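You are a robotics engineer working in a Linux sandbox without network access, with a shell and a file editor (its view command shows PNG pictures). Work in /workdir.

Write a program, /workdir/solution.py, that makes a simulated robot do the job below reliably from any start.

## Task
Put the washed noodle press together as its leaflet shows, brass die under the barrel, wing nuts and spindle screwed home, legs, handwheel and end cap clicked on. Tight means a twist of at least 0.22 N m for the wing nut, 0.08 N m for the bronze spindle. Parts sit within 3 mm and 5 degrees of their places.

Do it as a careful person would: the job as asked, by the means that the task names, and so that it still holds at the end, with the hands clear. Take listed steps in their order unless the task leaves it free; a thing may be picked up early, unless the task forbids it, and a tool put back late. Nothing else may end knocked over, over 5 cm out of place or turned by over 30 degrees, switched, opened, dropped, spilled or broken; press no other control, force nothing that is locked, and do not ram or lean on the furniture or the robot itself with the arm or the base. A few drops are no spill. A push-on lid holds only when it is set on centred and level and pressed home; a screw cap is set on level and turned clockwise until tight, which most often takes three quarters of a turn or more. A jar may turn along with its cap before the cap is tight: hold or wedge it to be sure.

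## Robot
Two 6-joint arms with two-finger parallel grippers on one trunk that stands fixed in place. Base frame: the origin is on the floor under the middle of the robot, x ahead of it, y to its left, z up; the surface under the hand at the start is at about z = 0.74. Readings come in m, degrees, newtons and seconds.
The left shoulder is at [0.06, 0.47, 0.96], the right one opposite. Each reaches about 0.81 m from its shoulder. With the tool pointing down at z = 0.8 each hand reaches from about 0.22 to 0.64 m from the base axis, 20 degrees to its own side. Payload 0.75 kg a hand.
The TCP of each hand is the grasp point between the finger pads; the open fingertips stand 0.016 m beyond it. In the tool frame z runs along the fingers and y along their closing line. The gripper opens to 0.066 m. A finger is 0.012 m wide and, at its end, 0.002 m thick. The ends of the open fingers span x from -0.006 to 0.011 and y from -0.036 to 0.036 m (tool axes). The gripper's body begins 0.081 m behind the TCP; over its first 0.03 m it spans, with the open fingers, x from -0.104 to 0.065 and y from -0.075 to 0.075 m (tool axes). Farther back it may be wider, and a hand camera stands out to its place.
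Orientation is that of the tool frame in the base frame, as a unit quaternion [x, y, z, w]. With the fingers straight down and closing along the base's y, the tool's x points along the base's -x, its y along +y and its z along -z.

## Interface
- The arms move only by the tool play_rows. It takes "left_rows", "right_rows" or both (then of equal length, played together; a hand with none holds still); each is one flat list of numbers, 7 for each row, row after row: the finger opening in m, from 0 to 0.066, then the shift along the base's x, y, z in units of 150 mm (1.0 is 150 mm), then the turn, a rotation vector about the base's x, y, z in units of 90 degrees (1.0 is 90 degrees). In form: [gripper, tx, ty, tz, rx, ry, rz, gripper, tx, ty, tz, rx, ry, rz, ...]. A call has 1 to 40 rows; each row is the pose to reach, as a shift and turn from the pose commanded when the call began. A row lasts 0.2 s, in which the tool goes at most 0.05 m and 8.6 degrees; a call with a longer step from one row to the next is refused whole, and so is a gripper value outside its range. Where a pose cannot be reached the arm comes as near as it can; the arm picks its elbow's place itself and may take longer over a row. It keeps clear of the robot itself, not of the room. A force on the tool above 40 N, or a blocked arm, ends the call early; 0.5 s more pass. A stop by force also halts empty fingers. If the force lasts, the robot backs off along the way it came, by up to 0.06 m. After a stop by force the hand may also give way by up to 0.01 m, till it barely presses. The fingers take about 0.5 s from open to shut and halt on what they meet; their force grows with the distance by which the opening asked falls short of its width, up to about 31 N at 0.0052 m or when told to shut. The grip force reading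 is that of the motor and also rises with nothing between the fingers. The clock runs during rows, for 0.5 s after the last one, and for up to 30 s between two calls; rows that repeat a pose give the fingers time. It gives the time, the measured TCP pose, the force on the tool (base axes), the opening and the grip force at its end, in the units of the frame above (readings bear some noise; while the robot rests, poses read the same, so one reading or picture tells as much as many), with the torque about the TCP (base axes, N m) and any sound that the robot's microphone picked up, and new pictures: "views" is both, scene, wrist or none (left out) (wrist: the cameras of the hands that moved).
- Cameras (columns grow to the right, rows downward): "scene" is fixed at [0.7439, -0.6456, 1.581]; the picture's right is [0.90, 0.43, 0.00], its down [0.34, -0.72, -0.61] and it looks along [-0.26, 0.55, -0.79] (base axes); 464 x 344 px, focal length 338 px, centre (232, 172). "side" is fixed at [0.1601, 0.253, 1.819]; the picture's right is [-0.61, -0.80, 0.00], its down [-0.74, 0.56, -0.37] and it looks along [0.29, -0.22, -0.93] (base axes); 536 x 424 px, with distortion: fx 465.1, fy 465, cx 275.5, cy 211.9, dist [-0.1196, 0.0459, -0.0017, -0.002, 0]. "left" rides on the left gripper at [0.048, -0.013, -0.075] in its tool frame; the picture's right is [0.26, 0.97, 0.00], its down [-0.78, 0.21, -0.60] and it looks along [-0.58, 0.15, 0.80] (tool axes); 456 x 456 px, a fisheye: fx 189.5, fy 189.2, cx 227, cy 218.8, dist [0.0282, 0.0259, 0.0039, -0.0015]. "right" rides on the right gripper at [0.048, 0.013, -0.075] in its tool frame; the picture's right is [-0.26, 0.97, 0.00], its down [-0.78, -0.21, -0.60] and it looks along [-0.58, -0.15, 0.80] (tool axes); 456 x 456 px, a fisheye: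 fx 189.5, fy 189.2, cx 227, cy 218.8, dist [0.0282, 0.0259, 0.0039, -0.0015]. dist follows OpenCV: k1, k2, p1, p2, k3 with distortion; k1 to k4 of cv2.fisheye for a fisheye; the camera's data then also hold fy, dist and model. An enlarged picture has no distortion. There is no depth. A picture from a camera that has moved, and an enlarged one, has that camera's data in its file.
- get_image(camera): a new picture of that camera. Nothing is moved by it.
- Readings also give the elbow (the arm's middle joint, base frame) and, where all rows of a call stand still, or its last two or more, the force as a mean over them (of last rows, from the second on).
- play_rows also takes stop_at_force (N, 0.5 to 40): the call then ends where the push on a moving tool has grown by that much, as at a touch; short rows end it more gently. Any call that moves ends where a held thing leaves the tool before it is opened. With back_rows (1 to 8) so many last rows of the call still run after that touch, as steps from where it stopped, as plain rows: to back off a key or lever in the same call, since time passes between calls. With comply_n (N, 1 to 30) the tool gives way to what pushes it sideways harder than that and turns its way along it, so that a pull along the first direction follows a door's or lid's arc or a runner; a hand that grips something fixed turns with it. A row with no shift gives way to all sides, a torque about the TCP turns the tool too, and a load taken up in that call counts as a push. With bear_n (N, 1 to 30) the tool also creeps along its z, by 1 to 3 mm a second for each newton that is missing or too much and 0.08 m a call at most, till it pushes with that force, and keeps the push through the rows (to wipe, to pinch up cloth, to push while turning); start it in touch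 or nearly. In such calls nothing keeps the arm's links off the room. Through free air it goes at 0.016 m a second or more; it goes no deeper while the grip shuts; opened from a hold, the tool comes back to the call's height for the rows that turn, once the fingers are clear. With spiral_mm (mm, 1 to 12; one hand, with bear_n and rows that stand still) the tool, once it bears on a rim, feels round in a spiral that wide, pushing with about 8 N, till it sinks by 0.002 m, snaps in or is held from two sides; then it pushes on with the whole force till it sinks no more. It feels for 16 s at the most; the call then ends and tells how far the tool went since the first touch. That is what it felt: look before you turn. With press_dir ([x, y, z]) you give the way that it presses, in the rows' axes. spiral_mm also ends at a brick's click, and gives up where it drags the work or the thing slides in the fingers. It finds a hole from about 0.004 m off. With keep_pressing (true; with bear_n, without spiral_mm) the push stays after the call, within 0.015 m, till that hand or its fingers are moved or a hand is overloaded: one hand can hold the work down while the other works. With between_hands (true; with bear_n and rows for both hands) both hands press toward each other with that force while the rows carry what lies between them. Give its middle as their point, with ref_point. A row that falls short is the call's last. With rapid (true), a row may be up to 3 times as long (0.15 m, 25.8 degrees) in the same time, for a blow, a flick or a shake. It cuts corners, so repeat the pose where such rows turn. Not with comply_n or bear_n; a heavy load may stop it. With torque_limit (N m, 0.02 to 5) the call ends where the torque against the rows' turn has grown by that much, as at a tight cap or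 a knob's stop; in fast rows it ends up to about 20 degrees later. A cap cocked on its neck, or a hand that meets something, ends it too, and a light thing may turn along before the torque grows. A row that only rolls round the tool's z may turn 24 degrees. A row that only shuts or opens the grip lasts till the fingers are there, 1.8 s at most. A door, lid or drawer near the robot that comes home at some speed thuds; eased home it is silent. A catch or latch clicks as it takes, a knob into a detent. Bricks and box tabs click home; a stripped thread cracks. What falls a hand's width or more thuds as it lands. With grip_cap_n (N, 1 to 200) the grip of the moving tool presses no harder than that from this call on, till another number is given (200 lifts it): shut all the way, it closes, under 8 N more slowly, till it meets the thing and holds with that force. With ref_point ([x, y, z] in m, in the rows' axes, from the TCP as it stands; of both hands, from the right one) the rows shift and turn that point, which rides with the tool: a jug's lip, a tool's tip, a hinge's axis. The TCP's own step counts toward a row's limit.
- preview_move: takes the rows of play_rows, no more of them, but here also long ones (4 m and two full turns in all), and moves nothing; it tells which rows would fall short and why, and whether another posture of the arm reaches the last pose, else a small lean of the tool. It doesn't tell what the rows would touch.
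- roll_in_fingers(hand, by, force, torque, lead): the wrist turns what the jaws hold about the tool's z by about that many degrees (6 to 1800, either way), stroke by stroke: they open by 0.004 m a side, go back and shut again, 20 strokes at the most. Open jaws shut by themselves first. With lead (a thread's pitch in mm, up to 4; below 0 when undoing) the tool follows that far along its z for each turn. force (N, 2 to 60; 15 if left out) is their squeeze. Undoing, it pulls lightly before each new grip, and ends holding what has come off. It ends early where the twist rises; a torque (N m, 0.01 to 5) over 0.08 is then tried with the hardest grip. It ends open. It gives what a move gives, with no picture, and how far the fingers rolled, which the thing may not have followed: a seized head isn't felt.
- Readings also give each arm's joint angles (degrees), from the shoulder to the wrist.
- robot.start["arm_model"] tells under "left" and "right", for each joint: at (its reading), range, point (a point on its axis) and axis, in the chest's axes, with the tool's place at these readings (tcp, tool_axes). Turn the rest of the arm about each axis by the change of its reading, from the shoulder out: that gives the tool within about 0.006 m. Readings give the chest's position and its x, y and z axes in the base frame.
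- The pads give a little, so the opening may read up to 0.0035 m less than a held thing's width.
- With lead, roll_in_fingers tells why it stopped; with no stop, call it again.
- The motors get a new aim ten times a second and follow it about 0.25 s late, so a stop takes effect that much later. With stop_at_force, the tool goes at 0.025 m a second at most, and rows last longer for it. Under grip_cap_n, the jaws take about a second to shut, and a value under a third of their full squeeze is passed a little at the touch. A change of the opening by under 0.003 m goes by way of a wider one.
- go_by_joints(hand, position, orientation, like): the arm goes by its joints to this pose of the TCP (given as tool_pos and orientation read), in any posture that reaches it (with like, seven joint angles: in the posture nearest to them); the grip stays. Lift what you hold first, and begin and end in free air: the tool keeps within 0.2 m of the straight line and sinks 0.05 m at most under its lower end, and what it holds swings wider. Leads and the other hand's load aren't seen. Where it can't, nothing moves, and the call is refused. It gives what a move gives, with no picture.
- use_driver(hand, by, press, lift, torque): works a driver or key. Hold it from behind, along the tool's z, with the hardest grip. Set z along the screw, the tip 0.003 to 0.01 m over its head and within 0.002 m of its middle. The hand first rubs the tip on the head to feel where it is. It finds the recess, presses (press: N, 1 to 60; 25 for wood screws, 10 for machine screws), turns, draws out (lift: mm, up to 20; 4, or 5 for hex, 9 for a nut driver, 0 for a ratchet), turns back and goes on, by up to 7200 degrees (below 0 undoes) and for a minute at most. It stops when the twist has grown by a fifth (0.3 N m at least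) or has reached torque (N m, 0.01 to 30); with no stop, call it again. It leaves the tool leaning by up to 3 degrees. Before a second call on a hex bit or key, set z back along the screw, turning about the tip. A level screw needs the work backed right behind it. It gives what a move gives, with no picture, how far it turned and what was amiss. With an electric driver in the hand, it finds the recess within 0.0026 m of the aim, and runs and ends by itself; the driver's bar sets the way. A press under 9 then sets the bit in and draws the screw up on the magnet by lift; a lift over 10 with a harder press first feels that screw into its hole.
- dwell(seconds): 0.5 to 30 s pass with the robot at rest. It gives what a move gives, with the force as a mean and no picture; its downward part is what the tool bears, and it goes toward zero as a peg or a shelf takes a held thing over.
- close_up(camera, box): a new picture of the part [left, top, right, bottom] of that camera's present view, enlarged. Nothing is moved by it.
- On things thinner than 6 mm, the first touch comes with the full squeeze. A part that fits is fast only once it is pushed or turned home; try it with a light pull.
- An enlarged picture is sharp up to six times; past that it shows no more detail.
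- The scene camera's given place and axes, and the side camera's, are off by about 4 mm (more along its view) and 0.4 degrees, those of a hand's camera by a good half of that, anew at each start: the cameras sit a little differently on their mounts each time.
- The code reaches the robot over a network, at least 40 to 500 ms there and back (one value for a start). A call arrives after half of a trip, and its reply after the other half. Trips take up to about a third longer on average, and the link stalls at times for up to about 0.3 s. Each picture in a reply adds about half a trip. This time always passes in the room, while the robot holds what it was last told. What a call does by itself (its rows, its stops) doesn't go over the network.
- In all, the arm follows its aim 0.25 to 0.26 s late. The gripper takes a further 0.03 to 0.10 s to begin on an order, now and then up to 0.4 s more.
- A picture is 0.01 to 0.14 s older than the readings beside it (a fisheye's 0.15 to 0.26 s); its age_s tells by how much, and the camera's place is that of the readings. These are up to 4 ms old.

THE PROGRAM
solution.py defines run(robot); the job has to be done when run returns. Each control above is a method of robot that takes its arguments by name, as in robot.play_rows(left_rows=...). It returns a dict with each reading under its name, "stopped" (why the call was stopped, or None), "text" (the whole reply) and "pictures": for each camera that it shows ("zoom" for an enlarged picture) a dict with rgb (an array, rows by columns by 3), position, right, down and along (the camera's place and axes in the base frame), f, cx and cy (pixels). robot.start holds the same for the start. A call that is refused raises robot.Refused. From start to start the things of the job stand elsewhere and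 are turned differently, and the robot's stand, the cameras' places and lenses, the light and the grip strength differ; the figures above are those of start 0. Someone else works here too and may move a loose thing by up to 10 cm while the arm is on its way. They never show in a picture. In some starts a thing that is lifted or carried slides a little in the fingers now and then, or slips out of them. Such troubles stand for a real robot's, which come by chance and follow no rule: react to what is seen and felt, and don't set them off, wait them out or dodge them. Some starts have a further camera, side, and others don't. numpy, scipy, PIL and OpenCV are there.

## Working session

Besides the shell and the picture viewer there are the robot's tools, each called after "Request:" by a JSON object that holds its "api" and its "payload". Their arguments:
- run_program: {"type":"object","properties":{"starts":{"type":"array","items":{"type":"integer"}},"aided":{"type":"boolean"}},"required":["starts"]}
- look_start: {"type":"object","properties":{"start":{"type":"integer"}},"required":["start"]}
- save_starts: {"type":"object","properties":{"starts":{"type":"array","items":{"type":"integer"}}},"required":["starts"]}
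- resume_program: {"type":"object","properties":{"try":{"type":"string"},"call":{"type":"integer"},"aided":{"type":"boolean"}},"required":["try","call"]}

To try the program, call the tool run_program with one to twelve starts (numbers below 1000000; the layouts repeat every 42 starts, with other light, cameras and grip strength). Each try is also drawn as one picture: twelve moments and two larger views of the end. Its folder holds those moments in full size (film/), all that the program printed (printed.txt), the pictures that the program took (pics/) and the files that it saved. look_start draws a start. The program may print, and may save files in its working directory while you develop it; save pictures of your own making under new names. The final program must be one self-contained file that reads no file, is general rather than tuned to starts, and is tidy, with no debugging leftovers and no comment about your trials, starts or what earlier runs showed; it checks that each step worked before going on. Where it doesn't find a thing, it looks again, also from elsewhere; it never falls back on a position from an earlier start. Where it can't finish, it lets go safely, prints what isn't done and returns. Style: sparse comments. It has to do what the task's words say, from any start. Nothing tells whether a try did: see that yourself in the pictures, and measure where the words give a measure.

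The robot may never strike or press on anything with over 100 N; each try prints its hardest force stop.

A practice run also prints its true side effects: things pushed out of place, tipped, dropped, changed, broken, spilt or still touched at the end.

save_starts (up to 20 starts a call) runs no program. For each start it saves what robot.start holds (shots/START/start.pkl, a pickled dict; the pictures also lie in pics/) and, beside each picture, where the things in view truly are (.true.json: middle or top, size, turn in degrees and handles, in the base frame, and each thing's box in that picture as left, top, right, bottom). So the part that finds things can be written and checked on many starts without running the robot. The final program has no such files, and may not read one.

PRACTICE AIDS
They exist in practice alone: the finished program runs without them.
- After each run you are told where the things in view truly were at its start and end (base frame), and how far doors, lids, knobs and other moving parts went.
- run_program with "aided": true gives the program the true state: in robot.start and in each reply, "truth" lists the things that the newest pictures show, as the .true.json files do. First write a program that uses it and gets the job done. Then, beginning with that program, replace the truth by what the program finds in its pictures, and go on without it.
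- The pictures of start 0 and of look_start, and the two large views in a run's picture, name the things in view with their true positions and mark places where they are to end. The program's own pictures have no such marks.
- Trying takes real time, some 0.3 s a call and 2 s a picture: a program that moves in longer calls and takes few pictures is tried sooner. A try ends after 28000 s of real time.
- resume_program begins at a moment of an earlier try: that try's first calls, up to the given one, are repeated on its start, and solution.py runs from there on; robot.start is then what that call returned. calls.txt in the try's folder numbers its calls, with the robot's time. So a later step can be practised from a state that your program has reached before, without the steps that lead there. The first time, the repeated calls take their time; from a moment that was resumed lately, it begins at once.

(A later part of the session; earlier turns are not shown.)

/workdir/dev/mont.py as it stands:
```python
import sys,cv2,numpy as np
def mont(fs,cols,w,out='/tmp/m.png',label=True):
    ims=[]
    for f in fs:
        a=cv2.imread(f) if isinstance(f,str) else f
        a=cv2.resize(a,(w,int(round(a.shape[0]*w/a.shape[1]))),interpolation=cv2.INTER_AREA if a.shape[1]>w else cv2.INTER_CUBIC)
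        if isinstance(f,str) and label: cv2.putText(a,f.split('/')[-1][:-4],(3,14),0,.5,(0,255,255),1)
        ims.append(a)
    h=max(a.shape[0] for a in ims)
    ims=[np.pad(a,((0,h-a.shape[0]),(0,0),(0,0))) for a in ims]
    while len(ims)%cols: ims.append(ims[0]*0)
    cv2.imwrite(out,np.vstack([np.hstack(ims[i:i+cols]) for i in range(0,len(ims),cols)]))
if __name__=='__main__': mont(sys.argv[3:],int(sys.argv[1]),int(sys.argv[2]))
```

```bash
cd /workdir; cat src/c_vision.py; cat dev/s8.py dev/lib.py
```

```text
# ---------------------------------------------------------------- pictures and edge fitting

class View:
    """A picture with its lens and the best known pose of its camera."""

    def __init__(self, picture):
        self.rgb = np.ascontiguousarray(picture["rgb"])
        self.size = np.array(self.rgb.shape[1::-1])
        self.focal = np.array([picture["f"], picture.get("fy", picture["f"])], float)
        self.centre = np.array([picture["cx"], picture["cy"]], float) - PIXEL_MIDDLE
        self.model, self.dist = picture.get("model"), picture.get("dist")
        axes = np.array([picture["right"], picture["down"], picture["along"]], float).T
        self.given = frame(picture["position"], Rotation.from_matrix(axes).as_matrix())
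        self.pose = self.given.copy()
        self.blockers = []
        self._slopes = None

    @property
    def eye(self):
        return self.pose[:3, 3]

    def lens(self, Q):
        z = Q[..., 2:]
        if self.model == "fisheye":
            r = np.linalg.norm(Q[..., :2], axis=-1, keepdims=True) + 1e-12
            t = np.arctan2(r, z)
            k, s = self.dist, t * t
            uv = Q[..., :2] * (t * (1 + s * (k[0] + s * (k[1] + s * (k[2] + s * k[3])))) / r)
        else:
            uv = Q[..., :2] / np.maximum(z, 1e-4)
            if self.model == "radial":
                k1, k2, p1, p2, k3 = self.dist
                u, v = np.clip(uv[..., 0], -1.3, 1.3), np.clip(uv[..., 1], -1.3, 1.3)
                s = u * u + v * v
                g = 1 + s * (k1 + s * (k2 + s * k3))
                uv = np.stack([u * g + 2 * p1 * u * v + p2 * (s + 2 * u * u), v * g + p1 * (s + 2 * v * v) + 2 * p2 * u * v], -1)
        return uv * self.focal + self.centre

    def project(self, P):
        return self.lens((np.asarray(P) - self.eye) @ self.pose[:3, :3])

    def inside(self, uv, margin=3):
        ok = np.all((uv > margin) & (uv < self.size - 1 - margin), -1)
        if self.model == "fisheye":
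            ok &= np.linalg.norm(uv - self.centre, axis=-1) < 0.47 * self.size[0] - margin
        return ok

    @property
    def slopes(self):
        if self._slopes is None:
            image = cv2.GaussianBlur(np.sqrt(self.rgb.astype(np.float32) + 20) * 20, (0, 0), 0.8)
            self._slopes = [cv2.Sobel(image, cv2.CV_32F, 1 - k, k, ksize=3, scale=1 / 8) for k in (0, 1)]
        return self._slopes

    def strength(self, uv, normal):
        """Colour change across the normal at pixels uv (N, K, 2), damped where the change runs another way."""
        uv = uv.astype(np.float32)
        gx, gy = (cv2.remap(g, uv, None, cv2.INTER_LINEAR) for g in self.slopes)
        nx, ny = (normal[:, k, None, None].astype(np.float32) for k in (0, 1))
        across, along = ((gx * nx + gy * ny) ** 2).mean(-1), ((gy * nx - gx * ny) ** 2).mean(-1)
        return np.sqrt(across) * (across / (across + along + 0.05)) ** 2

    def colours(self, P):
        uv = self.project(P).astype(np.float32)
        return cv2.remap(self.rgb, uv.reshape(1, -1, 2), None, cv2.INTER_LINEAR)[0].astype(float)

    def hidden(self, P, others):
        """Which points lie behind the given (shape, pose, margin) bodies or behind the robot."""
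        hidden = np.zeros(len(P), bool)
        ray = self.eye - P
        length_sq = (ray ** 2).sum(1) + 1e-12
        for shape, T, grow in list(others) + self.blockers:
            to = apply(T, shape.middle) - P
            near = to - ray * np.clip((to * ray).sum(1) / length_sq, 0, 1)[:, None]
            test = np.nonzero(~hidden & ((near ** 2).sum(1) < (shape.radius + grow) ** 2))[0]
            if len(test):
                back = inv(T)
                hidden[test] = shape.hides(apply(back, P[test]), apply(back, self.eye), grow)
        return hidden

    def visible_edges(self, shape, T, others=()):
        P, D = shape.edges(apply(inv(T), self.eye))
        P, D = apply(T, P), D @ T[:3, :3].T
        keep = self.inside(self.project(P))
        P, D = P[keep], D[keep]
        keep = ~self.hidden(P, [(shape, T, -0.12 * MM), *others])
        return P[keep], D[keep]


class Edges:
    """Model edge points of one view, with the picture's edges found along their normals."""

    PEAKS = 6

    def __init__(self, view, P, D):
        self.view, self.P = view, P
        self.uv = view.project(P)
        jac = np.stack([view.project(P + e * 1e-5) - self.uv for e in np.eye(3)], -1) / 1e-5
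        self.tangent = unit(np.einsum("nij,nj->ni", jac, D))
        self.normal = self.tangent[:, ::-1] * [1, -1]
        self.pull = np.einsum("ni,nij->nj", self.normal, jac)

    def jacobian(self, pivot):
        return np.c_[self.pull, np.cross(self.P - pivot, self.pull)]

    def search(self, reach):
        steps = np.arange(-reach - 1, reach + 2.0)
        line = self.uv[:, None] + steps[None, :, None] * self.normal[:, None]
        g = sum(self.view.strength(line + k * self.tangent[:, None], self.normal) for k in (-1.5, 0, 1.5)) / 3
        a, b, c = g[:, :-2], g[:, 1:-1], g[:, 2:]
        peak = (b >= a) & (b > c) & self.view.inside(line[:, 1:-1], 1)
        worth = np.where(peak, b * b / (b * b + 2.0 ** 2) * (0.6 + 0.4 * b / (b + 10)), 0)
        where = steps[1:-1] + 0.5 * (a - c) / np.minimum(a - 2 * b + c, -1e-6) * peak
        order = np.argsort(-worth, 1)[:, :self.PEAKS + reach // 4]
        return np.take_along_axis(where, order, 1), np.take_along_axis(worth, order, 1)


def solve_edges(J, where, worth, start, reach, rng):
    """The change x, in units of its prior's spread, that lays the model edges (moving by J x) on found ones."""
    size = J.shape[1]
    per_point = min(1.0, 120 / len(J))

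    def merit(x, width):
        miss = (where - (J @ x)[:, None]) / width
        return (worth * np.exp(-0.5 * miss * miss)).max(1).sum() * per_point - 0.25 * np.sum((x + start) ** 2)

    def settle(x, widths):
        for width in widths:
            w = worth * np.exp(-0.5 * ((where - (J @ x)[:, None]) / width) ** 2)
            total = w.sum(1)
            aim = (w * where).sum(1) / (total + 1e-9)
            weight = total / (total + 0.15) * worth.max(1) * per_point / max(width, 1.0) ** 2
            H = (J.T * weight) @ J + np.eye(size)
            x = np.linalg.solve(H, J.T @ (weight * aim) - start)
        return x, H

    seeds = [np.zeros(size)]
    if reach > 6:
        cells = np.arange(-reach - 2, reach + 3)
        rows = np.arange(len(J))[::max(1, len(J) // 200)]
        cloud = rng.normal(size=(1200, size)) * rng.uniform(0.2, 1.4, (1200, 1)) - start
        for width in np.geomspace(reach / 6, 1.3, 4):
            table = (worth[rows, None] * np.exp(-0.5 * ((where[rows, None] - cells[:, None]) / width) ** 2)).max(2)
            table = (table - 0.7 * table.mean(1, keepdims=True)).astype(np.float32)
            index = np.clip(np.rint(cloud @ J[rows].T).astype(int) + reach + 2, 0, len(cells) - 1)
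            score = table[np.arange(len(rows)), index].mean(1) * 120 - 0.25 * ((cloud + start) ** 2).sum(1)
            best = cloud[np.argsort(-score)[:24]]
            step = np.linalg.cholesky(np.linalg.inv(J[rows].T @ J[rows] / len(rows) / width ** 2 + 4 * np.eye(size)))
            jitter = rng.normal(size=(600, size)) @ step.T * rng.uniform(0.1, 0.9, (600, 1))
            cloud = np.vstack([best, np.repeat(best, 25, 0) + jitter])
        seeds += list(best[:12:3])
    tries = [settle(x, (2.0, 1.5, 1.2, 1.0, 0.8, 0.8)) for x in seeds]
    x, H = max(tries, key=lambda t: merit(t[0], 0.9))
    miss = np.abs(where - (J @ x)[:, None])
    return x, H, float((worth * (miss < 1.3)).max(1).mean())


class Fit:
    """A fitted pose, its covariance as shift and turn about pivot, and how well the edges agreed."""

    def __init__(self, pose, cov=None, pivot=None, quality=0.0, count=0):
        self.pose, self.cov, self.pivot, self.quality, self.count = pose, cov, pivot, quality, count


def fit_pose(T, spread, pivot, edges_at, sign, rounds=3, most=40):
    """Refines T within spread (6 x n) about pivot; edges_at(T) gives the Edges that move with it, or against it."""
    rng = np.random.default_rng(1)
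    x, fit = np.zeros(spread.shape[1]), Fit(T)
    for k in range(rounds):
        groups = [e for e in edges_at(fit.pose) if len(e.P)]
        if sum(len(e.P) for e in groups) < 12:
            return Fit(T)
        J = sign * np.vstack([e.jacobian(pivot + spread[:3] @ x) for e in groups]) @ spread
        reach = int(np.clip(2.5 * np.percentile(np.linalg.norm(J, axis=1), 80), 4, most))
        reach = min(reach, (most, 9, 4)[min(k, 2)])
        found = [e.search(reach) for e in groups]
        step, H, quality = solve_edges(J, np.vstack([f[0] for f in found]), np.vstack([f[1] for f in found]), x, reach, rng)
        x = x + step
        fit = Fit(nudged(T, spread @ x, pivot), spread @ np.linalg.inv(H) @ spread.T, pivot, quality, len(J))
    return fit


def thinned(P, D, most):
    keep = np.linspace(0, len(P) - 1, most).astype(int) if len(P) > most else slice(None)
    return P[keep], D[keep]


def fit_body(views, shape, T, spread, others=(), **options):
    def edges_at(pose):
        return [Edges(v, *evenly(v, *v.visible_edges(shape, pose, others), 260)) for v in views]

    return fit_pose(T, spread, apply(T, shape.middle), edges_at, 1, **options)


def spread_of(shift, turn):
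    """Columns of independent errors: shift in mm and turn in degrees, each one number or three."""
    S = np.diag(np.r_[np.broadcast_to(shift, 3) * MM, np.broadcast_to(turn, 3) * DEG])
    return S[:, np.diag(S) > 0]


def fit_camera(views, bodies, T, spread, extra=(), **options):
    """Refines the pose T that the views' cameras ride on, from the edges of known (shape, pose) bodies."""
    mounts = [inv(T) @ v.pose for v in views]
    riders = [[(s, inv(T) @ pose, grow) for s, pose, grow in v.blockers] for v in views]

    def carry(pose):
        for v, mount, rider in zip(views, mounts, riders):
            v.pose, v.blockers = pose @ mount, [(s, pose @ local, grow) for s, local, grow in rider]

    def edges_at(pose):
        carry(pose)
        groups = []
        for v in views:
            seen = [v.visible_edges(s, at, [(o, p, -0.12 * MM) for o, p in bodies if p is not at] + list(extra)) for s, at in bodies]
            groups.append(Edges(v, *evenly(v, np.vstack([p for p, _ in seen]), np.vstack([d for _, d in seen]), 500)))
        return groups

    fit = fit_pose(T, spread, T[:3, 3], edges_at, -1, **options)
    carry(fit.pose)
    return fit


def evenly(view, P, D, most):
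    """Edge points thinned so that none crowd in the picture."""
    if len(P):
        cell = np.floor(view.project(P) / 4).astype(int)
        keep = np.sort(np.unique(cell[:, 0] * 4096 + cell[:, 1], return_index=True)[1])
        P, D = P[keep], D[keep]
    return thinned(P, D, most)


from lib import *
os.chdir('/workdir/dev/fake')
def upgrade(job):
    job.scene.__dict__.setdefault('daring',0.)
    for k,v in dict(carry=None,lost=None,todo=[],shut_in=[]).items(): job.__dict__.setdefault(k,v)
    for t in job.scene.things: t.__dict__.setdefault('faintest',t.kind.faintest if t.kind else 0); t.__dict__.setdefault('quality',0.)
    for a in job.arms: a.__dict__.setdefault('load',0.)
    return job
def dry(job,seat,out):
    txt=seat.name[:5]+('' if seat.host else '*')+':'; th=None
    for _ in range(4):
        L=[seat.meant] if seat.meant else job.loose(seat.name)
        if not L: out.append(seat.name+' none'); return
        p=cheapest(plan_move(job.scene,job.arms,t,seat) for t in L)
        if not np.isfinite(p.cost): th=L[0]; txt+='XXXX(%.0f,%.0f)'%tuple(min(norm((T[:3,3]-a.shoulder)[:2]) for a in job.arms)*100 for T in(th.pose,seat.pose)); th.pose=seat.pose; break
        th=p.thing; txt+=f'{p.arm.hand[0]}{180-lean_of(p.grasp.pose)/DEG:.0f}/{p.cost:.0f}'+'>'*p.resting+'~'*p.dragging; th.pose=p.goal
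        if not p.resting and not p.dragging: break
    th.fitted=bool(seat.host); seat.part=th
    if seat.host and seat.name in THREADS:
        sc=Screw(seat)
        try: w=best_swing(job.scene,job.arms,sc); txt+=f'@{w.span/DEG:.0f}'
        except Stuck: txt+='@XXXX'
        th.pose=sc.home
    out.append(txt)
if __name__=='__main__':
  for s in sys.argv[1].split(','):
    job=upgrade(load_state(f'state_f{s}.pkl')[0]); out=[]; t0=time.time()
    job.todo=job.seats(); job.look_ahead(); t1=time.time()-t0; job.complete=lambda seat:dry(job,seat,out); DEV.step=lambda j:0
    job.work()
    print(s,f'({t1:.0f}+{time.time()-t0:.0f}s)',[t.name for t,_ in job.shut_in],' '.join(o for o in out if 'XX' in o or '*' in o or '~' in o or int(re.findall(r'/(\d+)',o+'/99')[0])>=int(os.environ.get('C',20))),flush=True)
import pickle,sys,glob,os,time,traceback
class Dev:
    calls=0; n=0; t=0; job=None; shots=True; trace=[]
    def call(s,name,args,reply):
        s.calls+=1; s.t=reply.get('t',s.t)
        txt=reply['text']
        for line in txt.split('\n'):
            if any(w in line.lower() for w in('heard','stopped','reach')): s.note('  >>',line[:160])
        if 'truth' in reply: s.truth=reply['truth']
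    def note(s,*a,quiet=False):
        f=lambda x: '['+' '.join(f'{v:.3f}' if np.abs(x).max()<1 and len(x)<3 else f'{v:.1f}' for v in x)+']' if isinstance(x,np.ndarray) else f'{x:.2f}' if isinstance(x,(float,np.floating)) else str(x)
        open('log.txt','a').write(f'{s.calls} {s.t:.0f}s '+' '.join(map(f,a))+'\n')
    last=99; skip=()
    def trouble(s,e):
        tb=traceback.extract_tb(e.__traceback__); s.note('TROUBLE',repr(e)[:90],'<'.join(f.name for f in tb[::-1][:4]))
    def step(s,job):
        k=19-len(job.todo)
        while k in s.skip: job.todo.pop(0); k+=1
        save_state(job,k)
        if k>=s.last: raise Done()
        s.note('=== STEP',k,job.todo[0].name)
    def show(s,name,views,bodies):
        if not s.shots: return
        os.makedirs('dbg',exist_ok=True)
        for k,v in enumerate(views): cv2.imwrite(f'dbg/{s.calls:04d}_{name}{k}.jpg',draw(v,bodies,1.3))
        pickle.dump(([ (v.rgb,{k:x for k,x in v.__dict__.items() if k not in('rgb','_slopes','blockers')},[(SNAME.get(id(b[0])),)+b[1:] for b in v.blockers]) for v in views],[(SNAME.get(id(b[0])),b[1]) for b in bodies]),open(f'dbg/{s.calls:04d}_{name}.pkl','wb')) if os.environ.get('KEEP') else None
DEV=Dev()
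class Done(Exception): pass
for _f in sorted(glob.glob('/workdir/src/[a-z]_*.py')): exec(compile(open(_f).read(),_f,'exec'))
UNITS=np.array([MM]*3+[DEG]*3)
ALLSH={**SHAPES,'f-':FINGER_SHAPES[-1],'f+':FINGER_SHAPES[1],'body':BODY_SHAPE,'limb':LIMB}; SNAME={id(v):k for k,v in ALLSH.items()}
np.set_printoptions(suppress=True,linewidth=200,precision=2)
from mont import mont
def draw(v,bodies,scale=1.5,others=(),im=None,col=(0,0,255)):
    if im is None: im=cv2.resize(v.rgb[:,:,::-1],None,fx=scale,fy=scale,interpolation=cv2.INTER_CUBIC)
    for s,T in bodies:
        P,D=v.visible_edges(s,T,[(o,p,-.12*MM) for o,p in bodies if p is not T]+list(others))
        if not len(P): continue
        for u in (v.project(P)+.5)*scale-.5: cv2.circle(im,tuple(int(round(a*8)) for a in u),7,col,-1,cv2.LINE_AA,3)
    return im
def readpose(r,h): return frame(r[h+'_tool_pos'],Rotation.from_quat(r[h+'_orientation']).as_matrix())
SH={'left':np.array([.06,.47,.96]),'right':np.array([.06,-.47,.96])}
class Pk(pickle.Pickler):
    def persistent_id(s,o):
        if isinstance(o,Shape): return ('s',SNAME[id(o)])
        if isinstance(o,Kind): return ('k',o.name)
        if o is getattr(s,'robot',s): return ('r',0)
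class Un(pickle.Unpickler):
    def persistent_load(s,p): return ALLSH[p[1]] if p[0]=='s' else KINDS[p[1]] if p[0]=='k' else s.robot
def save_state(job,k):
    sc=job.scene; keep=sc.apart,sc.height,sc.bare; sc.apart,sc.height,sc.bare=[a.astype(np.float16) for a in keep]
    pics=job.link.last.pop('pictures',None)
    with open(f'state_{k}.pkl','wb') as f: p=Pk(f); p.robot=job.link.robot; p.dump((job,k,DEV.calls,DEV.t))
    sc.apart,sc.height,sc.bare=keep; DEV.note('STATE',k,'call',DEV.calls)
def load_state(path,robot=None):
    with open(path,'rb') as f: u=Un(f); u.robot=robot; job,k,calls,t=u.load()
    sc=job.scene; sc.apart,sc.height,sc.bare=[a.astype(np.float32) for a in (sc.apart,sc.height,sc.bare)]
    return job,k,calls,t
def dev_run(robot,last=99,resume=None,extra=None,skip=()):
    t0=time.time(); DEV.last,DEV.skip=last,skip; msg='ok'
    try:
        if resume:
            job,first,DEV.calls,DEV.t=load_state(resume,robot); job.link.last.update(robot.start)
            for a in job.active: a.resync()
            if extra: extra(job)
            job.work()
        else:
            job=Job(robot); job.assemble()
        save_state(job,19); job.stand_down()
    except Done: msg='done'
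    except Exception as e:
        DEV.note('FAIL',traceback.format_exc()); msg='FAIL '+repr(e)[:100]
        if isinstance(e,Setback): job.stand_down()
    print(msg,f'calls {DEV.calls} t {DEV.t:.0f} real {time.time()-t0:.0f} cpu {time.process_time():.0f}')
```

```bash
cd /workdir; cat src/d_arm.py
```

```text
# ---------------------------------------------------------------- arms

OPEN = 0.066
JOINT_ZEROS = np.array([0, -78.795, -11.19, 0, -0.04, 0])
FRICTION = np.array([0.13, 1.15, 0.42, 0.1, 0.14, 0.1]) * DEG
SAG = np.array([0, 0.2, 0.09, 0.65, 0.65, 0]) * DEG
GIVE = np.array([0.37, 0.2, 0.1, 0.6, 0.65, 4.5]) * DEG
JOINT_LIMITS = np.array([[-170, -170, 3, -170, -100, -174], [170, -9.1, 165, 170, 125, 174]]) * DEG
STILL = np.array([0.015, 0.015, 0.03, 0.04, 0.03, 0.04]) * DEG
OFFSET_SPREAD = np.array([1.3, 1.3, 1.3, 3, 3, 2.5]) * DEG
LINK_MASSES = (0.8, 0.7, 0.2, 0.7)


class Setback(Exception):
    """A step did not go as planned."""


class Stopped(Setback):
    """A move ended early."""


class Stuck(Setback):
    """No move is found that has reach and room."""


def jacobian_at(shoulder, q):
    T, points, axes = forward(shoulder, q)
    return T, np.r_[np.cross(axes, T[:3, 3] - points).T, axes.T]


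def weight_torques(shoulder, q):
    T, P, A = forward(shoulder, q)
    centres = [(P[1] + P[2]) / 2, (P[2] + P[3]) / 2, P[4], P[5] + 0.08 * T[:3, 2]]
    loads = list(zip(LINK_MASSES, centres, (2, 3, 4, 6)))
    return np.array([sum(m * 9.8 * np.cross(UP, c - P[j]) @ A[j] for m, c, k in loads if k > j) for j in range(6)])


class Misreading:
    """Learns how the true tool pose differs from the read one: joint offsets plus a part that varies with posture."""

    def __init__(self, shoulder):
        self.shoulder, self.samples, self.solved = shoulder, [], None

    def rigid_part(self):
        """The joints' offsets and the shoulder's shift."""
        if self.solved is None:
            return np.zeros(6), np.zeros(3)
        x = self.solved[1].T @ self.solved[3]
        return x[:6] * OFFSET_SPREAD, x[6:9] * 7 * MM

    def features(self, q):
        T, J = jacobian_at(self.shoulder, q)
        slide = np.r_[np.eye(3), np.zeros((3, 3))]
        return np.hstack([J * OFFSET_SPREAD, slide * 7 * MM, slide @ T[:3, :3] * 2 * MM])

    def kernel(self, qa, Fa, qb, Fb):
        apart = (((qa[:, None] - qb[None]) / [0.3, 0.35, 0.5, 0.6, 0.6, 1.0]) ** 2).sum(-1)
        local = np.diag([2.2 * MM] * 3 + [0.55 * DEG] * 3) ** 2
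        return Fa @ Fb.T + np.kron(0.85 * np.exp(-0.5 * apart) + 0.15 * np.exp(-8 * apart), local)

    def add(self, q, error, cov):
        noise = cov + np.diag([0.35 * MM] * 3 + [0.1 * DEG] * 3) ** 2
        self.samples = [s for s in self.samples if np.abs(s[0] - q).max() > 0.05][-45:] + [(q, self.features(q), error, noise)]
        qs, F = np.array([s[0] for s in self.samples]), np.vstack([s[1] for s in self.samples])
        K = self.kernel(qs, F, qs, F)
        for i, s in enumerate(self.samples):
            K[6 * i:6 * i + 6, 6 * i:6 * i + 6] += s[3]
        K = np.linalg.inv(K)
        self.solved = qs, F, K, K @ np.concatenate([s[2] for s in self.samples])

    def predict(self, q):
        F = self.features(q)
        cov = self.kernel(q[None], F, q[None], F)
        if self.solved is None:
            return np.zeros(6), cov
        qs, Fs, K, weights = self.solved
        cross = self.kernel(q[None], F, qs, Fs)
        return cross @ weights, cov - cross @ K @ cross.T


class Arm:
    """One arm. Its moves are aimed at read poses, and lead each joint by the lag that its friction causes."""

    def __init__(self, link, hand):
        self.link, self.hand = link, hand
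        start = link.last
        self.shoulder = np.array(start["arm_model"][hand]["point"][1]) + np.round(start["chest position"], 3)
        self.signs = np.array([-1, 1, 1, -1, 1, -1]) if hand == "left" else np.ones(6)
        self.misreading = Misreading(self.shoulder)
        self.command = self.reported
        self.opening = OPEN
        self.learned = np.zeros((2, 6))
        self.held, self.load = None, 0.0
        self.eye = start["pictures"][hand]
        self.mount = self.find_mount()

    def reading(self, name):
        return self.link.last[f"{self.hand}_{name}"]

    @property
    def reported(self):
        return frame(self.reading("tool_pos"), Rotation.from_quat(self.reading("orientation")).as_matrix())

    @property
    def angles(self):
        """The joint angles that agree best with the angles and the pose as read."""
        q = (np.delete(self.reading("joint angles"), 2) * self.signs + JOINT_ZEROS) * DEG
        T, J = jacobian_at(self.shoulder, q)
        weights = 1 / np.array([0.12 * MM] * 3 + [0.09 * DEG] * 3)
        J = J * weights[:, None]
        return q + np.linalg.solve(J.T @ J + np.eye(6) / (0.03 * DEG) ** 2, J.T @ (gap(T, self.reported) * weights))

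    @property
    def read(self):
        return self.pose_at(self.angles)

    @property
    def width(self):
        return float(self.reading("gripper_width"))

    @property
    def twist(self):
        """The torque about the fingers' own axis, where the arm has least friction."""
        return float(np.dot(self.reading("moment"), self.reported[:3, 2]))

    def joints(self, T):
        return joints_for(self.shoulder, T)

    def pose_at(self, q):
        return forward(self.shoulder, q)[0]

    def true_of(self, T):
        return nudged(T, self.misreading.predict(self.joints(T))[0])

    def read_of(self, T):
        guess = T
        for _ in range(3):
            guess = nudged(T, -self.misreading.predict(self.joints(guess))[0])
        return guess

    def true_joints(self, T):
        """The joint readings, roughly, for any array of true tool poses."""
        offsets, shift = self.misreading.rigid_part()
        return joints_for(self.shoulder + shift, T) - offsets

    def rough_pose(self, q):
        offsets, shift = self.misreading.rigid_part()
        return forward(self.shoulder + shift, q + offsets)[0]

    def margin(self, T):
        return reach_margin(self.true_joints(T))

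    def forearm(self, T):
        """Points under and beside the forearm for an array of tool poses."""
        _, points, axes = forward(self.shoulder, self.joints(T))
        below = np.cross(axes[2], axes[3])
        ring = np.stack([below, axes[2], -axes[2], unit(below + axes[2]), unit(below - axes[2])], 1) * 0.038
        return np.concatenate([(points[3] - axes[3] * back)[:, None] + ring for back in np.arange(0, 0.2, 0.025)], 1)

    def lags(self, q):
        """Command minus joint angle while each joint runs down (row 0) or up (row 1)."""
        load = weight_torques(self.shoulder, q)
        friction = FRICTION + np.eye(6)[1] * 0.12 * DEG * (load[1] - 7)
        sag = self.give(q, self.load * UP) - load * SAG
        return np.array([sag - friction, sag + friction]) + self.learned

    def give(self, q, force):
        """How far the joints yield when the tool exerts a force (and torque)."""
        return jacobian_at(self.shoulder, q)[1][:len(force)].T @ force * GIVE

    def resync(self):
        """Makes the commanded pose known again, and holds the arm where it is."""
        q = self.angles
        T = self.pose_at(np.clip(q + self.lags(q).mean(0), *JOINT_LIMITS))
        self.command = self.read
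        self.link.call("go_by_joints", hand=self.hand, position=T[:3, 3].tolist(), like=list(self.reading("joint angles")),
                       orientation=Rotation.from_matrix(T[:3, :3]).as_quat().tolist())
        self.command = T

    def play(self, poses, openings=None, **options):
        """Plays commanded poses, with further rows between any that lie too far apart."""
        openings = [self.opening] * len(poses) if openings is None else openings
        steps, last = [], self.command
        for T, opening in zip(poses, openings):
            d = gap(last, T)
            count = int(max(norm(d[:3]) / 0.047, norm(d[3:]) / (8.2 * DEG))) + 1
            steps += [(nudged(last, d * (k + 1) / count), opening) for k in range(count)]
            last = T
        while steps:
            rows = []
            for T, opening in steps[:40]:
                d = gap(self.command, T)
                if norm(d[3:]) > 170 * DEG:
                    break
                rows += [float(opening), *(d[:3] / 0.15).tolist(), *(d[3:] / (90 * DEG)).tolist()]
            (T, self.opening), steps = steps[len(rows) // 7 - 1], steps[len(rows) // 7:]
            reply = self.link.call("play_rows", **{f"{self.hand}_rows": rows}, **options)
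            self.command = T
            if reply["stopped"] or "out of reach" in reply["text"]:
                self.resync()
                raise Stopped(f"the {self.hand} arm was stopped ({reply['stopped'] or 'out of reach'})")
        return reply

    def follow(self, path, learn=True, force=(0, 0, 0), **options):
        """Runs through joint angles, one set to a row, after a row that takes up the friction; bears with force."""
        q = self.angles
        lead, ways, poses = self.joints(self.command) - q - self.give(q, force), np.zeros(6), []
        for target in path:
            (low, high), give = self.lags(target), self.give(target, force)
            moves = np.abs(target - q) > STILL
            ways = np.where(moves, np.sign(target - q), ways)
            before, lead = lead, np.where(ways > 0, high, np.where(ways < 0, low, lead))
            if not poses and np.abs(lead - before)[1:3].max() > 0.5 * DEG:
                poses.append(self.pose_at(q + give + before + 0.85 * (lead - before)))
            q = np.where(moves, target, q)
            poses.append(self.pose_at(np.clip(target + give + lead, *JOINT_LIMITS)))
        reply = self.play(poses, **options)
        if learn:
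            miss = np.clip(target - self.angles, -0.5 * FRICTION, 0.5 * FRICTION)
            for j in np.nonzero(ways)[0]:
                self.learned[int(ways[j] > 0), j] += miss[j] * (0.6 if j == 1 else 0.3)
        return reply

    def line(self, *poses, pace=5 * MM, **options):
        """Goes straight to one read pose after the other, slowing toward each."""
        start, path = self.read, []
        for T in poses:
            d = gap(start, T)
            count = int(max(norm(d[:3]), norm(d[3:]) * 0.15) / pace) + 2
            path += [self.joints(nudged(start, d * (1 - (1 - k / count) ** 2))) for k in range(1, count + 1)]
            start = T
        return self.follow(path, **options)

    def lift(self, height):
        """Lifts what the fingers hold, and weighs it by how far the arm falls short."""
        aim = shifted(self.read, height * UP)
        self.line(aim, learn=False)
        q = self.angles
        sink = (jacobian_at(self.shoulder, q)[1] @ self.give(q, UP))[2]
        self.load = float(np.clip(self.load + (aim[2, 3] - self.read[2, 3]) / sink, 0, 8))

    def push(self, q, forces, **options):
        """Leans on what the hand touches at joint angles q with one force (and torque) after the other."""
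        low, high = self.lags(q)
        poses = []
        for force in forces:
            give = self.give(q, force)
            command = q + give + (low + high) / 2 + np.clip(2 * give, (low - high) / 2, (high - low) / 2)
            poses.append(self.pose_at(np.clip(command, *JOINT_LIMITS)))
        return self.play(poses, **options)

    def grip(self, *openings, force=200):
        self.play([self.command] * (len(openings) + 1), openings + openings[-1:], grip_cap_n=force)

    def views(self, *balls, whole=False):
        """The hand camera's pictures of (centre, radius) balls, placed where the hand is believed, and that pose."""
        self.link.call("dwell", seconds=0.6)
        lens, tool = View(self.eye), self.true_of(self.read)
        lens.pose = tool @ self.mount
        views = [self.link.enlarged(self.hand, lens, *ball) for ball in balls]
        if whole:
            views.append(View(self.link.call("get_image", camera=self.hand)["pictures"][self.hand]))
        tool = self.true_of(self.read)
        for view in views:
            view.pose, view.blockers = tool @ self.mount, hand_bodies(tool, self.width + 2 * MM, 1.5 * MM)
        return views, tool

    def find_mount(self):
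        """Places the camera on the hand by the outlines of the open fingers."""
        view = View(self.eye)
        view.pose = inv(self.reported) @ view.given
        outline = Shape()
        for side in (-1, 1):
            for a, b in FINGER_OUTLINE:
                ends = (np.array([a, b]) + [0, self.width / MM / 2, 0]) * [1, side, 1]
                outline.line(*ends, count=int(norm(ends[1] - ends[0]) / 2) + 1)

        def edges_at(pose):
            view.pose = pose
            return [Edges(view, outline.points, outline.tangents)]

        fit = fit_pose(view.pose, spread_of([2, 2, 3], 0.25), view.eye, edges_at, -1, rounds=4)
        return fit.pose


class Link:
    """The robot and its latest readings."""

    def __init__(self, robot):
        self.robot, self.last, self.sounds = robot, dict(robot.start), []

    def call(self, name, **arguments):
        try:
            reply = getattr(self.robot, name)(**arguments)
        except self.robot.Refused as refusal:
            raise Setback(f"{name} was refused: {refusal}") from None
        self.last.update(reply)
        for line in reply["text"].splitlines():
            if line.startswith("heard"):
                self.sounds += re.findall("snap|pop|crack|thud", line)
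        DEV.call(name, arguments, reply)  # dev
        return reply

    def enlarged(self, camera, view, centre, radius):
        """An enlarged picture that holds the ball round centre."""
        ray = unit(centre - view.eye)
        side = unit(np.cross(ray, view.pose[:3, 1]))
        ring = [np.cos(a) * side + np.sin(a) * np.cross(ray, side) for a in np.arange(8) * np.pi / 4]
        uv = view.project(centre + radius * np.array(ring))
        low, high = np.clip(uv.min(0), 0, view.size - 20), np.clip(uv.max(0), 20, view.size)
        box = [int(v) for v in np.r_[low, np.maximum(high, low + 20)]]
        return View(self.call("close_up", camera=camera, box=box)["pictures"]["zoom"])
```

```bash
cd /workdir; cat src/e_search.py src/i_job.py
```

```text
# ---------------------------------------------------------------- finding the parts

# Brightness, red against green and blue against green, as logarithms relative to the bench:
# the dull and the glossy look of each paint, and the spread about them.
PAINTS = {
    "white": ((0.15, 0.22, -0.14), (0.6, 0.25, -0.15), (0.3, 0.12, 0.11)),
    "grey": ((-0.1, 0.17, -0.1), (0.45, 0.24, -0.14), (0.35, 0.1, 0.09)),
    "black": ((-1.3, 0.18, -0.06), (-0.5, 0.2, -0.08), (0.4, 0.14, 0.11)),
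    "brass": ((-0.4, 0.38, -0.95), (0.1, 0.28, -0.55), (0.45, 0.17, 0.22)),
    "bronze": ((-0.9, 0.5, -0.55), (0.1, 0.45, -0.65), (0.5, 0.22, 0.3)),
    "orange": ((-0.25, 0.65, -0.6), (0.05, 0.45, -0.47), (0.4, 0.18, 0.16)),
    "green": ((-0.55, -0.22, -0.31), (-0.1, 0.02, -0.16), (0.35, 0.12, 0.08)),
    "blue": ((-0.3, -0.36, 0.36), (0.05, -0.06, 0.14), (0.3, 0.15, 0.09)),
    "red": ((-0.8, 1.5, -0.27), (0.0, 0.58, -0.11), (0.5, 0.25, 0.16)),
    "mirror": ((-0.6, -0.07, 0.05), (-0.1, 0.15, -0.07), (0.4, 0.15, 0.11)),
    "bench": ((-0.6, -0.06, 0.05), (0.2, 0.09, -0.05), (0.2, 0.1, 0.075)),
    "steel": ((-1.0, 0.15, -0.05), (0.4, 0.2, -0.11), (0.4, 0.12, 0.1)),
}


class Kind:
    """A sort of part: its shape, paint, how many there are, and after what turn it looks the same."""

    def __init__(self, name, shape, paint, count=1, period=0.0, rests=0.0):
        self.name, self.shape, self.paint, self.count = name, SHAPES[shape], paint, count
        self.period, self.rests = period * DEG, BENCH + rests
        low, high = self.shape.low, self.shape.high
        P = np.random.default_rng(0).uniform(low - [0.012, 0.012, 0], high + [0.012, 0.012, 0], (9000, 3))
        d = self.shape.distance(P)
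        self.inner, self.outer = P[d < max(d.min() / 2, -2 * MM)][:40], P[(d > 4 * MM) & (d < 10 * MM)][:160]
        self.size = float(max(high[:2]))
        self.large = self.size > 0.06
        self.faintest = 0.3 if paint == "steel" else 0.42


KINDS = {k.name: k for k in (
    Kind("base", "base", "green", period=360), Kind("table", "table", "grey", period=180),
    Kind("yoke", "yoke", "green", period=180), Kind("handwheel", "wheel", "red"), Kind("dish", "dish", "white"),
    Kind("seal", "seal", "orange", rests=0.01), Kind("lid", "lid", "blue"), Kind("barrel", "barrel", "mirror"),
    Kind("piston", "piston", "white"), Kind("brass die", "die", "brass"), Kind("black die", "die", "black"),
    Kind("white die", "die", "white"), Kind("spindle", "spindle", "bronze"), Kind("holder", "holder", "white", period=90),
    Kind("leg", "leg", "mirror", 4), Kind("end cap", "cap", "black"), Kind("wing nut", "nut", "steel", 2, period=180))}

WORK_AREA = np.array([[0.27, -0.45], [0.75, 0.53]])


def grid(xs, ys, z):
    return np.stack(np.broadcast_arrays(xs[:, None], ys[None], z), -1)


def bench_colour(view):
    P = grid(np.arange(*WORK_AREA[:, 0], 0.006), np.arange(*WORK_AREA[:, 1], 0.006), BENCH).reshape(-1, 3)
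    P = P[view.inside(view.project(P))]
    c = view.colours(P) if len(P) else np.zeros((0, 3))
    c = c[(c[:, 2] > 1.12 * c[:, 0] + 4) & (c[:, 2] > 0.9 * c[:, 1])]
    return np.median(c, 0).astype(np.float32) if len(c) > 20 else None


def tones_of(rgb, bench):
    f = np.log((rgb.astype(np.float32) + 12) / (bench + 12))
    return np.stack([f.mean(-1), f[..., 0] - f[..., 1], f[..., 2] - f[..., 1]], -1)


def paint_match(tones, paint):
    dull, glossy, spread = np.array(PAINTS[paint], np.float32)
    d, run = (tones - dull) / spread, (glossy - dull) / spread
    d -= np.clip(d @ run / (run @ run), 0, 1)[..., None] * run
    return np.exp(-0.5 * np.minimum(np.einsum("...i,...i", d, d), 6) ** 2)


class Sheet:
    """What one camera sees, laid flat on the bench at a pixel to the millimetre."""

    CORNER, SIZE, WAYS = np.array([0.16, -0.58]), (720, 1240), 8

    def __init__(self, views):
        self.eye = views[0].eye.copy()
        self.weight = np.zeros(self.SIZE, np.float32)
        self.tones = np.zeros(self.SIZE + (3,), np.float16)
        self.lines = np.zeros((self.WAYS,) + self.SIZE, np.int8)
        self.painted = None
        for view in views:
            self.add(view)
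        self.bands = np.array([cv2.blur(cv2.dilate(line.astype(np.int16), np.ones((7, 7))), (5, 5)) for line in self.lines], np.int8)

    @classmethod
    def places(cls):
        return grid(*(cls.CORNER[k] + np.arange(cls.SIZE[k]) * MM for k in (0, 1)), 0.0)

    def add(self, view):
        P = grid(*(self.CORNER[k] + (np.arange(0, self.SIZE[k], 4) + 1.5) * MM for k in (0, 1)), BENCH)
        uv = view.project(P)
        seen, bench = view.inside(uv), bench_colour(view)
        seen[seen] = ~view.hidden(P[seen], [])
        if seen.sum() < 50 or bench is None:
            return
        du, dv = np.gradient(uv, axis=(0, 1))
        sharp = np.sqrt(np.abs(du[..., 0] * dv[..., 1] - du[..., 1] * dv[..., 0])) / 4
        rows, cols = np.nonzero(seen)
        part = np.s_[rows.min():rows.max() + 1, cols.min():cols.max() + 1]
        area = tuple(slice(s.start * 4, s.stop * 4) for s in part)

        def fine(a):
            return cv2.resize(a[part].astype(np.float32), None, fx=4, fy=4)

        weight = fine(np.minimum(sharp, 1 + sharp / 20)) * (fine(seen) > 0.99)
        rgb = cv2.remap(view.rgb, fine(uv), None, cv2.INTER_LINEAR, borderMode=cv2.BORDER_REPLICATE)
        tones = tones_of(rgb, bench)
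        image = cv2.GaussianBlur(tones * np.float32([1, 0.6, 0.6]), (0, 0), 0.7)
        gx, gy = (cv2.Sobel(image, cv2.CV_32F, k, 1 - k, ksize=3, scale=1 / 8) for k in (0, 1))
        xx, xy, yy = ((a * b).sum(-1) for a, b in ((gx, gx), (gx, gy), (gy, gy)))
        total = xx + yy + 1e-9
        level = total / (total + (0.04 * np.clip(weight, 0.4, 1)) ** 2)
        better = weight > self.weight[area]
        for k in range(self.WAYS):
            c, s = np.cos(k * np.pi / self.WAYS), np.sin(k * np.pi / self.WAYS)
            line = (level * ((c * c * yy - 2 * c * s * xy + s * s * xx) / total) ** 4).astype(np.float32)
            line = cv2.dilate(line, np.ones((2, 2))) - cv2.GaussianBlur(line, (0, 0), 5)
            self.lines[k][area][better] = (line[better] * 120).astype(np.int8)
        self.tones[area][better], self.weight[area][better] = tones[better], weight[better]

    def cast(self, P):
        """Where points fall on the sheet, and how far that moves when they do."""
        gain = (self.eye[2] - BENCH) / np.maximum(self.eye[2] - P[..., 2:], 0.01)
        return (self.eye[:2] + (P[..., :2] - self.eye[:2]) * gain - self.CORNER) / MM, gain / MM

    def cover(self, shape, T):
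        """Takes what a known thing hides out of the search."""
        a = np.arange(24) * np.pi / 12
        for at, z0, z1, half, boxy, _ in shape.solids:
            ring = np.c_[np.cos(a), np.sin(a)]
            ring = at + (np.sign(ring + 1e-6) if boxy else ring) * (half + 2.5 * MM)
            P = apply(T, np.vstack([np.c_[ring, 0 * a + z] for z in (z0, z1 + 2 * MM)]))
            cv2.fillConvexPoly(self.weight, cv2.convexHull(np.clip(self.cast(P)[0][:, ::-1], -4e3, 4e3).astype(np.int32)), 0)

    def paint(self, paint):
        if self.painted is None or self.painted[0] != paint:
            half = paint_match(self.tones[::2, ::2].astype(np.float32), paint)
            self.painted = paint, cv2.resize(half, None, fx=2, fy=2)
        return self.painted[1]

    def cells(self, P, moves):
        at, gain = self.cast(P)
        at = (at.astype(np.float32) + 0.5 + gain.astype(np.float32) * moves[:, None].astype(np.float32)).astype(np.int32)
        return np.clip(at[..., 0], 0, self.SIZE[0] - 1) * self.SIZE[1] + np.clip(at[..., 1], 0, self.SIZE[1] - 1)

    def mean(self, values, cells, offset=0):
        w = self.weight.ravel()[cells]
        known = w > 0
        return (values.ravel()[cells + offset] * known).sum(1) / np.maximum(known.sum(1), 0.6 * cells.shape[1] + 1e-6), w.mean(1)

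    def score(self, kind, T, moves, rough=False):
        """How well the part at T, moved by each of moves, agrees with the sheet; and how well that is seen."""
        shape, paint, eye = kind.shape, self.paint(kind.paint), apply(inv(T), self.eye)
        inner, weight = self.mean(paint, self.cells(apply(T, kind.inner), moves))
        beside = ~shape.hides(kind.outer + 0.3 * unit(kind.outer - eye), eye, 3 * MM)
        outer = self.mean(paint, self.cells(apply(T, kind.outer[beside][:30]), moves))[0] if beside.any() else 0
        P, D = thinned(*shape.edges(eye), 150)
        keep = ~shape.hides(P, eye, -0.12 * MM)
        P, D = thinned(apply(T, P[keep]), D[keep] @ T[:3, :3].T, 90 if kind.large else 60)
        run = self.cast(P + D * MM)[0] - self.cast(P)[0]
        way = np.rint(np.arctan2(run[:, 1], run[:, 0]) * self.WAYS / np.pi).astype(int) % self.WAYS
        edges = self.mean(self.bands if rough else self.lines, self.cells(P, moves), way * self.weight.size)[0] / 120
        return edges + 0.5 * inner - (0.35 * outer if kind.paint != "mirror" else 0), weight


def weighed(scores, weights):
    """The cameras' common verdict; glare in one of them does not outvote a clear view."""
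    scores, weights = np.array(scores), np.array(weights) ** 2
    mean = (scores * weights).sum(0) / np.maximum(weights.sum(0), 0.1)
    return np.maximum(mean, (scores * (weights > 0.2)).max(0) - 0.1)


def scan(sheets, kind, area):
    """The places in the area where the part might stand, best first."""
    large = kind.large
    step = 5 * MM if large else 2 * MM
    xs, ys = (np.arange(*area[:, k], step) for k in (0, 1))
    places = grid(xs, ys, 0.0)[..., :2]
    turns = np.arange(0, min(kind.period, np.pi), (6 if large else 30) * DEG) if kind.period else [0.0]
    scores, weights = np.zeros((2, len(sheets), len(turns), len(xs), len(ys)), np.float32)
    for n, sheet in enumerate(sheets):
        span = int(max((0.35 if large else 0.22) * (sheet.eye[2] - BENCH), 0.05) / step)
        for i, j in itertools.product(range(0, len(xs), span), range(0, len(ys), span)):
            tile = places[i:i + span, j:j + span]
            centre = tile.mean((0, 1))
            moves = (tile - centre).reshape(-1, 2)
            cells = sheet.cells(apply(flat(*centre, kind.rests), kind.inner[:10] * [0.3 if large else 1, 0.3 if large else 1, 1]), moves)
            match, weight = sheet.mean(sheet.paint(kind.paint), cells)
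            weights[n, :, i:i + span, j:j + span] = weight.reshape(tile.shape[:2])
            rows, cols = np.nonzero(match.reshape(tile.shape[:2]) > 0.25)
            for k, turn in enumerate(turns if len(rows) else []):
                moves = tile[rows, cols] - centre
                scores[n, k, i + rows, j + cols] = sheet.score(kind, flat(*centre, kind.rests, turn), moves, large)[0]
        for k in range(0 if large else len(turns)):
            scores[n, k] = cv2.dilate(scores[n, k], np.ones((3, 3)))
    total = weighed(scores, weights)
    best, found = cv2.GaussianBlur(total.max(0), (3, 3), 0.6), []
    for _ in range(kind.count + (2 if large else 3)):
        i, j = np.unravel_index(best.argmax(), best.shape)
        if best[i, j] > 0.12:
            found.append(flat(*places[i, j], kind.rests, turns[total[:, i, j].argmax()]))
        best[np.linalg.norm(places - places[i, j], axis=-1) < max(0.012, 0.3 * kind.size)] = 0
    return found


def sharpen(sheets, kind, T):
    """The best pose near T, and its score."""
    large = kind.large
    steps = np.arange(-8, 8.1, 1.33) if large else np.arange(-5, 5.1)
    moves = grid(steps * MM, steps * MM, 0.0)[..., :2].reshape(-1, 2)
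    turns = np.arange(-6, 6.1, 1.5) if large else np.arange(-24, 25, 8) if kind.period else np.zeros(1)
    scores, weights, poses = [], [], []
    for sheet in sheets:
        tries = [sheet.score(kind, spin(T, turn * DEG), moves) for turn in turns]
        k, n = np.unravel_index(np.argmax([score for score, _ in tries]), (len(turns), len(moves)))
        scores.append(tries[k][0][n])
        weights.append(tries[k][1][n])
        poses.append([*moves[n], turns[k] * DEG])
    x, y, turn = np.average(poses, 0, np.array(weights) ** 2 * np.maximum(scores, 0.01) ** 4 + 1e-12)
    return float(weighed(scores, weights)), spin(shifted(T, [x, y, 0]), turn)


def search(sheets, kind, area=WORK_AREA):
    """Scores and poses of the likeliest places of the part, best first."""
    starts = scan(sheets, kind, area)
    if kind.period > np.pi:
        starts = [spin(T, k * np.pi) for T in starts[:3] for k in range(2)]
    return sorted((sharpen(sheets, kind, T) for T in starts), key=lambda found: -found[0])


# ---------------------------------------------------------------- the job

class Job(Screwing):
    """The leaflet's steps."""

    def __init__(self, robot):
        super().__init__(robot)
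        self.todo, self.shut_in = [], []

    def seats(self):
        def at(x, y, z):
            return self.base.pose @ frame(np.array([x, y + AXIS_Y, z]) * MM)

        def far_first(poses):
            return sorted(poses, key=lambda T: -min(norm(T[:3, 3] - arm.shoulder) for arm in self.arms))

        return [
            *(Seat("leg", T, [16], "base", click=True) for T in far_first(at(x, y, 16) for x, y in PEGS)),
            Seat("dish", at(0, 0, 16), [4], "base"),
            Seat("table", at(0, 0, 76), [11], "base", force=6),
            Seat("seal", at(0, 0, 84), [10], "table"),
            Seat("brass die", at(0, 0, 84), [10], "table"),
            Seat("barrel", at(0, 0, 89), [5], "table", clear=13),
            Seat("piston", at(0, 0, 102), [57], "barrel"),
            Seat("lid", at(0, 0, 152), [26, 7], "piston"),
            Seat("yoke", at(0, 0, 184), [26], "table"),
            *(Seat("wing nut", T, [4.5], "table", any_way_round=True) for T in far_first(at(x, 0, 205.5) for x in (-POST_X, POST_X))),
            Seat("spindle", at(0, 0, 197.3), [], "yoke", clear=1),
            Seat("handwheel", at(0, 0, 230), [29], "spindle", click=True),
            Seat("end cap", at(0, 0, 247), [12], "spindle", click=True),
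            Seat("black die", at(-RING_X, RING_Y - AXIS_Y, 16), [5], "base"),
            Seat("white die", at(RING_X, RING_Y - AXIS_Y, 16), [5], "base"),
        ]

    def look_ahead(self):
        """Notes the parts that the growing press will shut in, and brings forward a die whose ring it will."""
        built, used = [], []
        for seat in list(self.todo):
            placed = Thing(KINDS[seat.name], seat.pose)
            thing = next((t for t in self.loose(seat.name) if t not in used), None)
            if thing and len(built) > 5:
                with self.scene.changed(gone=used):
                    free = ease(self.scene, self.arms, thing)
                with self.scene.changed(built, used):
                    if ease(self.scene, self.arms, thing) > free + 25:
                        self.shut_in.append((thing, list(built)))
                    if seat.host == "base" and not np.isfinite(ease(self.scene, self.arms, placed)):
                        print(f"The press will bar the way to the ring of the {seat.name}, so that die goes in first.")
                        self.todo.remove(seat)
                        self.todo.insert(0, seat)
            built.append(placed)
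            used.append(thing)
        DEV.note("shut in", [t.name for t, _ in self.shut_in], [s.name for s in self.todo[:3]])  # dev

    def make_way(self):
        """Moves parts that would get shut in to where they can be taken later."""
        for thing, built in list(self.shut_in):
            if thing.fitted or not np.isfinite(ease(self.scene, self.arms, thing)):
                continue
            with self.scene.changed(built, [thing]):
                rests = sorted(((ease(self.scene, self.arms, Thing(thing.kind, T)), T) for T in rests_for(self.scene, thing)), key=lambda r: r[0])
            for seat in (Seat(thing.name, T) for cost, T in rests[:6] if np.isfinite(cost)):
                plan = plan_move(self.scene, self.arms, thing, seat)
                if plan.cost < 35 and not plan.resting:
                    seat.meant = thing
                    self.complete(seat)
                    self.shut_in.remove((thing, built))
                    break

    def complete(self, seat):
        """Works at a seat until its part is in place; after a setback it goes on from how things then stand."""
        upset, self.scene.daring = False, 0.0
        for _ in range(14):
            try:
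                if upset:
                    upset = False
                    self.regain()
                if not seat.part:
                    self.advance(seat)
                if seat.part and seat.host and seat.name in THREADS:
                    self.screw_home(seat)
                if seat.part:
                    return
            except (Setback, np.linalg.LinAlgError) as trouble:
                print(f"{seat.name}: {trouble}")
                DEV.trouble(trouble)  # dev
                upset = True
                if isinstance(trouble, Stuck):
                    self.scene.daring = min(self.scene.daring + 1.5 * MM, 3 * MM)
        raise Setback(f"the {seat.name} could not be put in place")

    def assemble(self):
        self.survey()
        self.todo = self.seats()
        self.look_ahead()
        self.work()

    def work(self):
        while self.todo:
            DEV.step(self)  # dev
            if self.scene.named("table") == self.loose("table"):
                self.make_way()
            self.complete(self.todo[0])
            self.todo.pop(0)

    def stand_down(self):
        """Sets down what is still held and takes both hands away."""
        for _ in range(3):
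            try:
                if self.todo:
                    self.regain()
                if self.carry:
                    self.carry.tries = 2
                    self.set_down(Seat(self.carry.thing.name, self.carry.goal))
                for arm in self.arms:
                    self.park(arm)
                return
            except Setback as trouble:
                print(f"while standing down: {trouble}")
                self.scene.daring = 3 * MM
        if self.carry:
            arm = self.carry.arm
            with contextlib.suppress(Setback):
                arm.line(shifted(arm.read, UP * (BENCH - (arm.read @ arm.held.pose)[2, 3])), learn=False, stop_at_force=15)
            with contextlib.suppress(Setback):
                self.let_go(self.carry)


def run(robot):
    job = Job(robot)
    try:
        job.assemble()
        print("The press is assembled.")
    except Setback as trouble:
        print(f"Stopped: {trouble}. Not done: {', '.join(seat.name for seat in job.todo) or 'everything'}.")
    job.stand_down()
```

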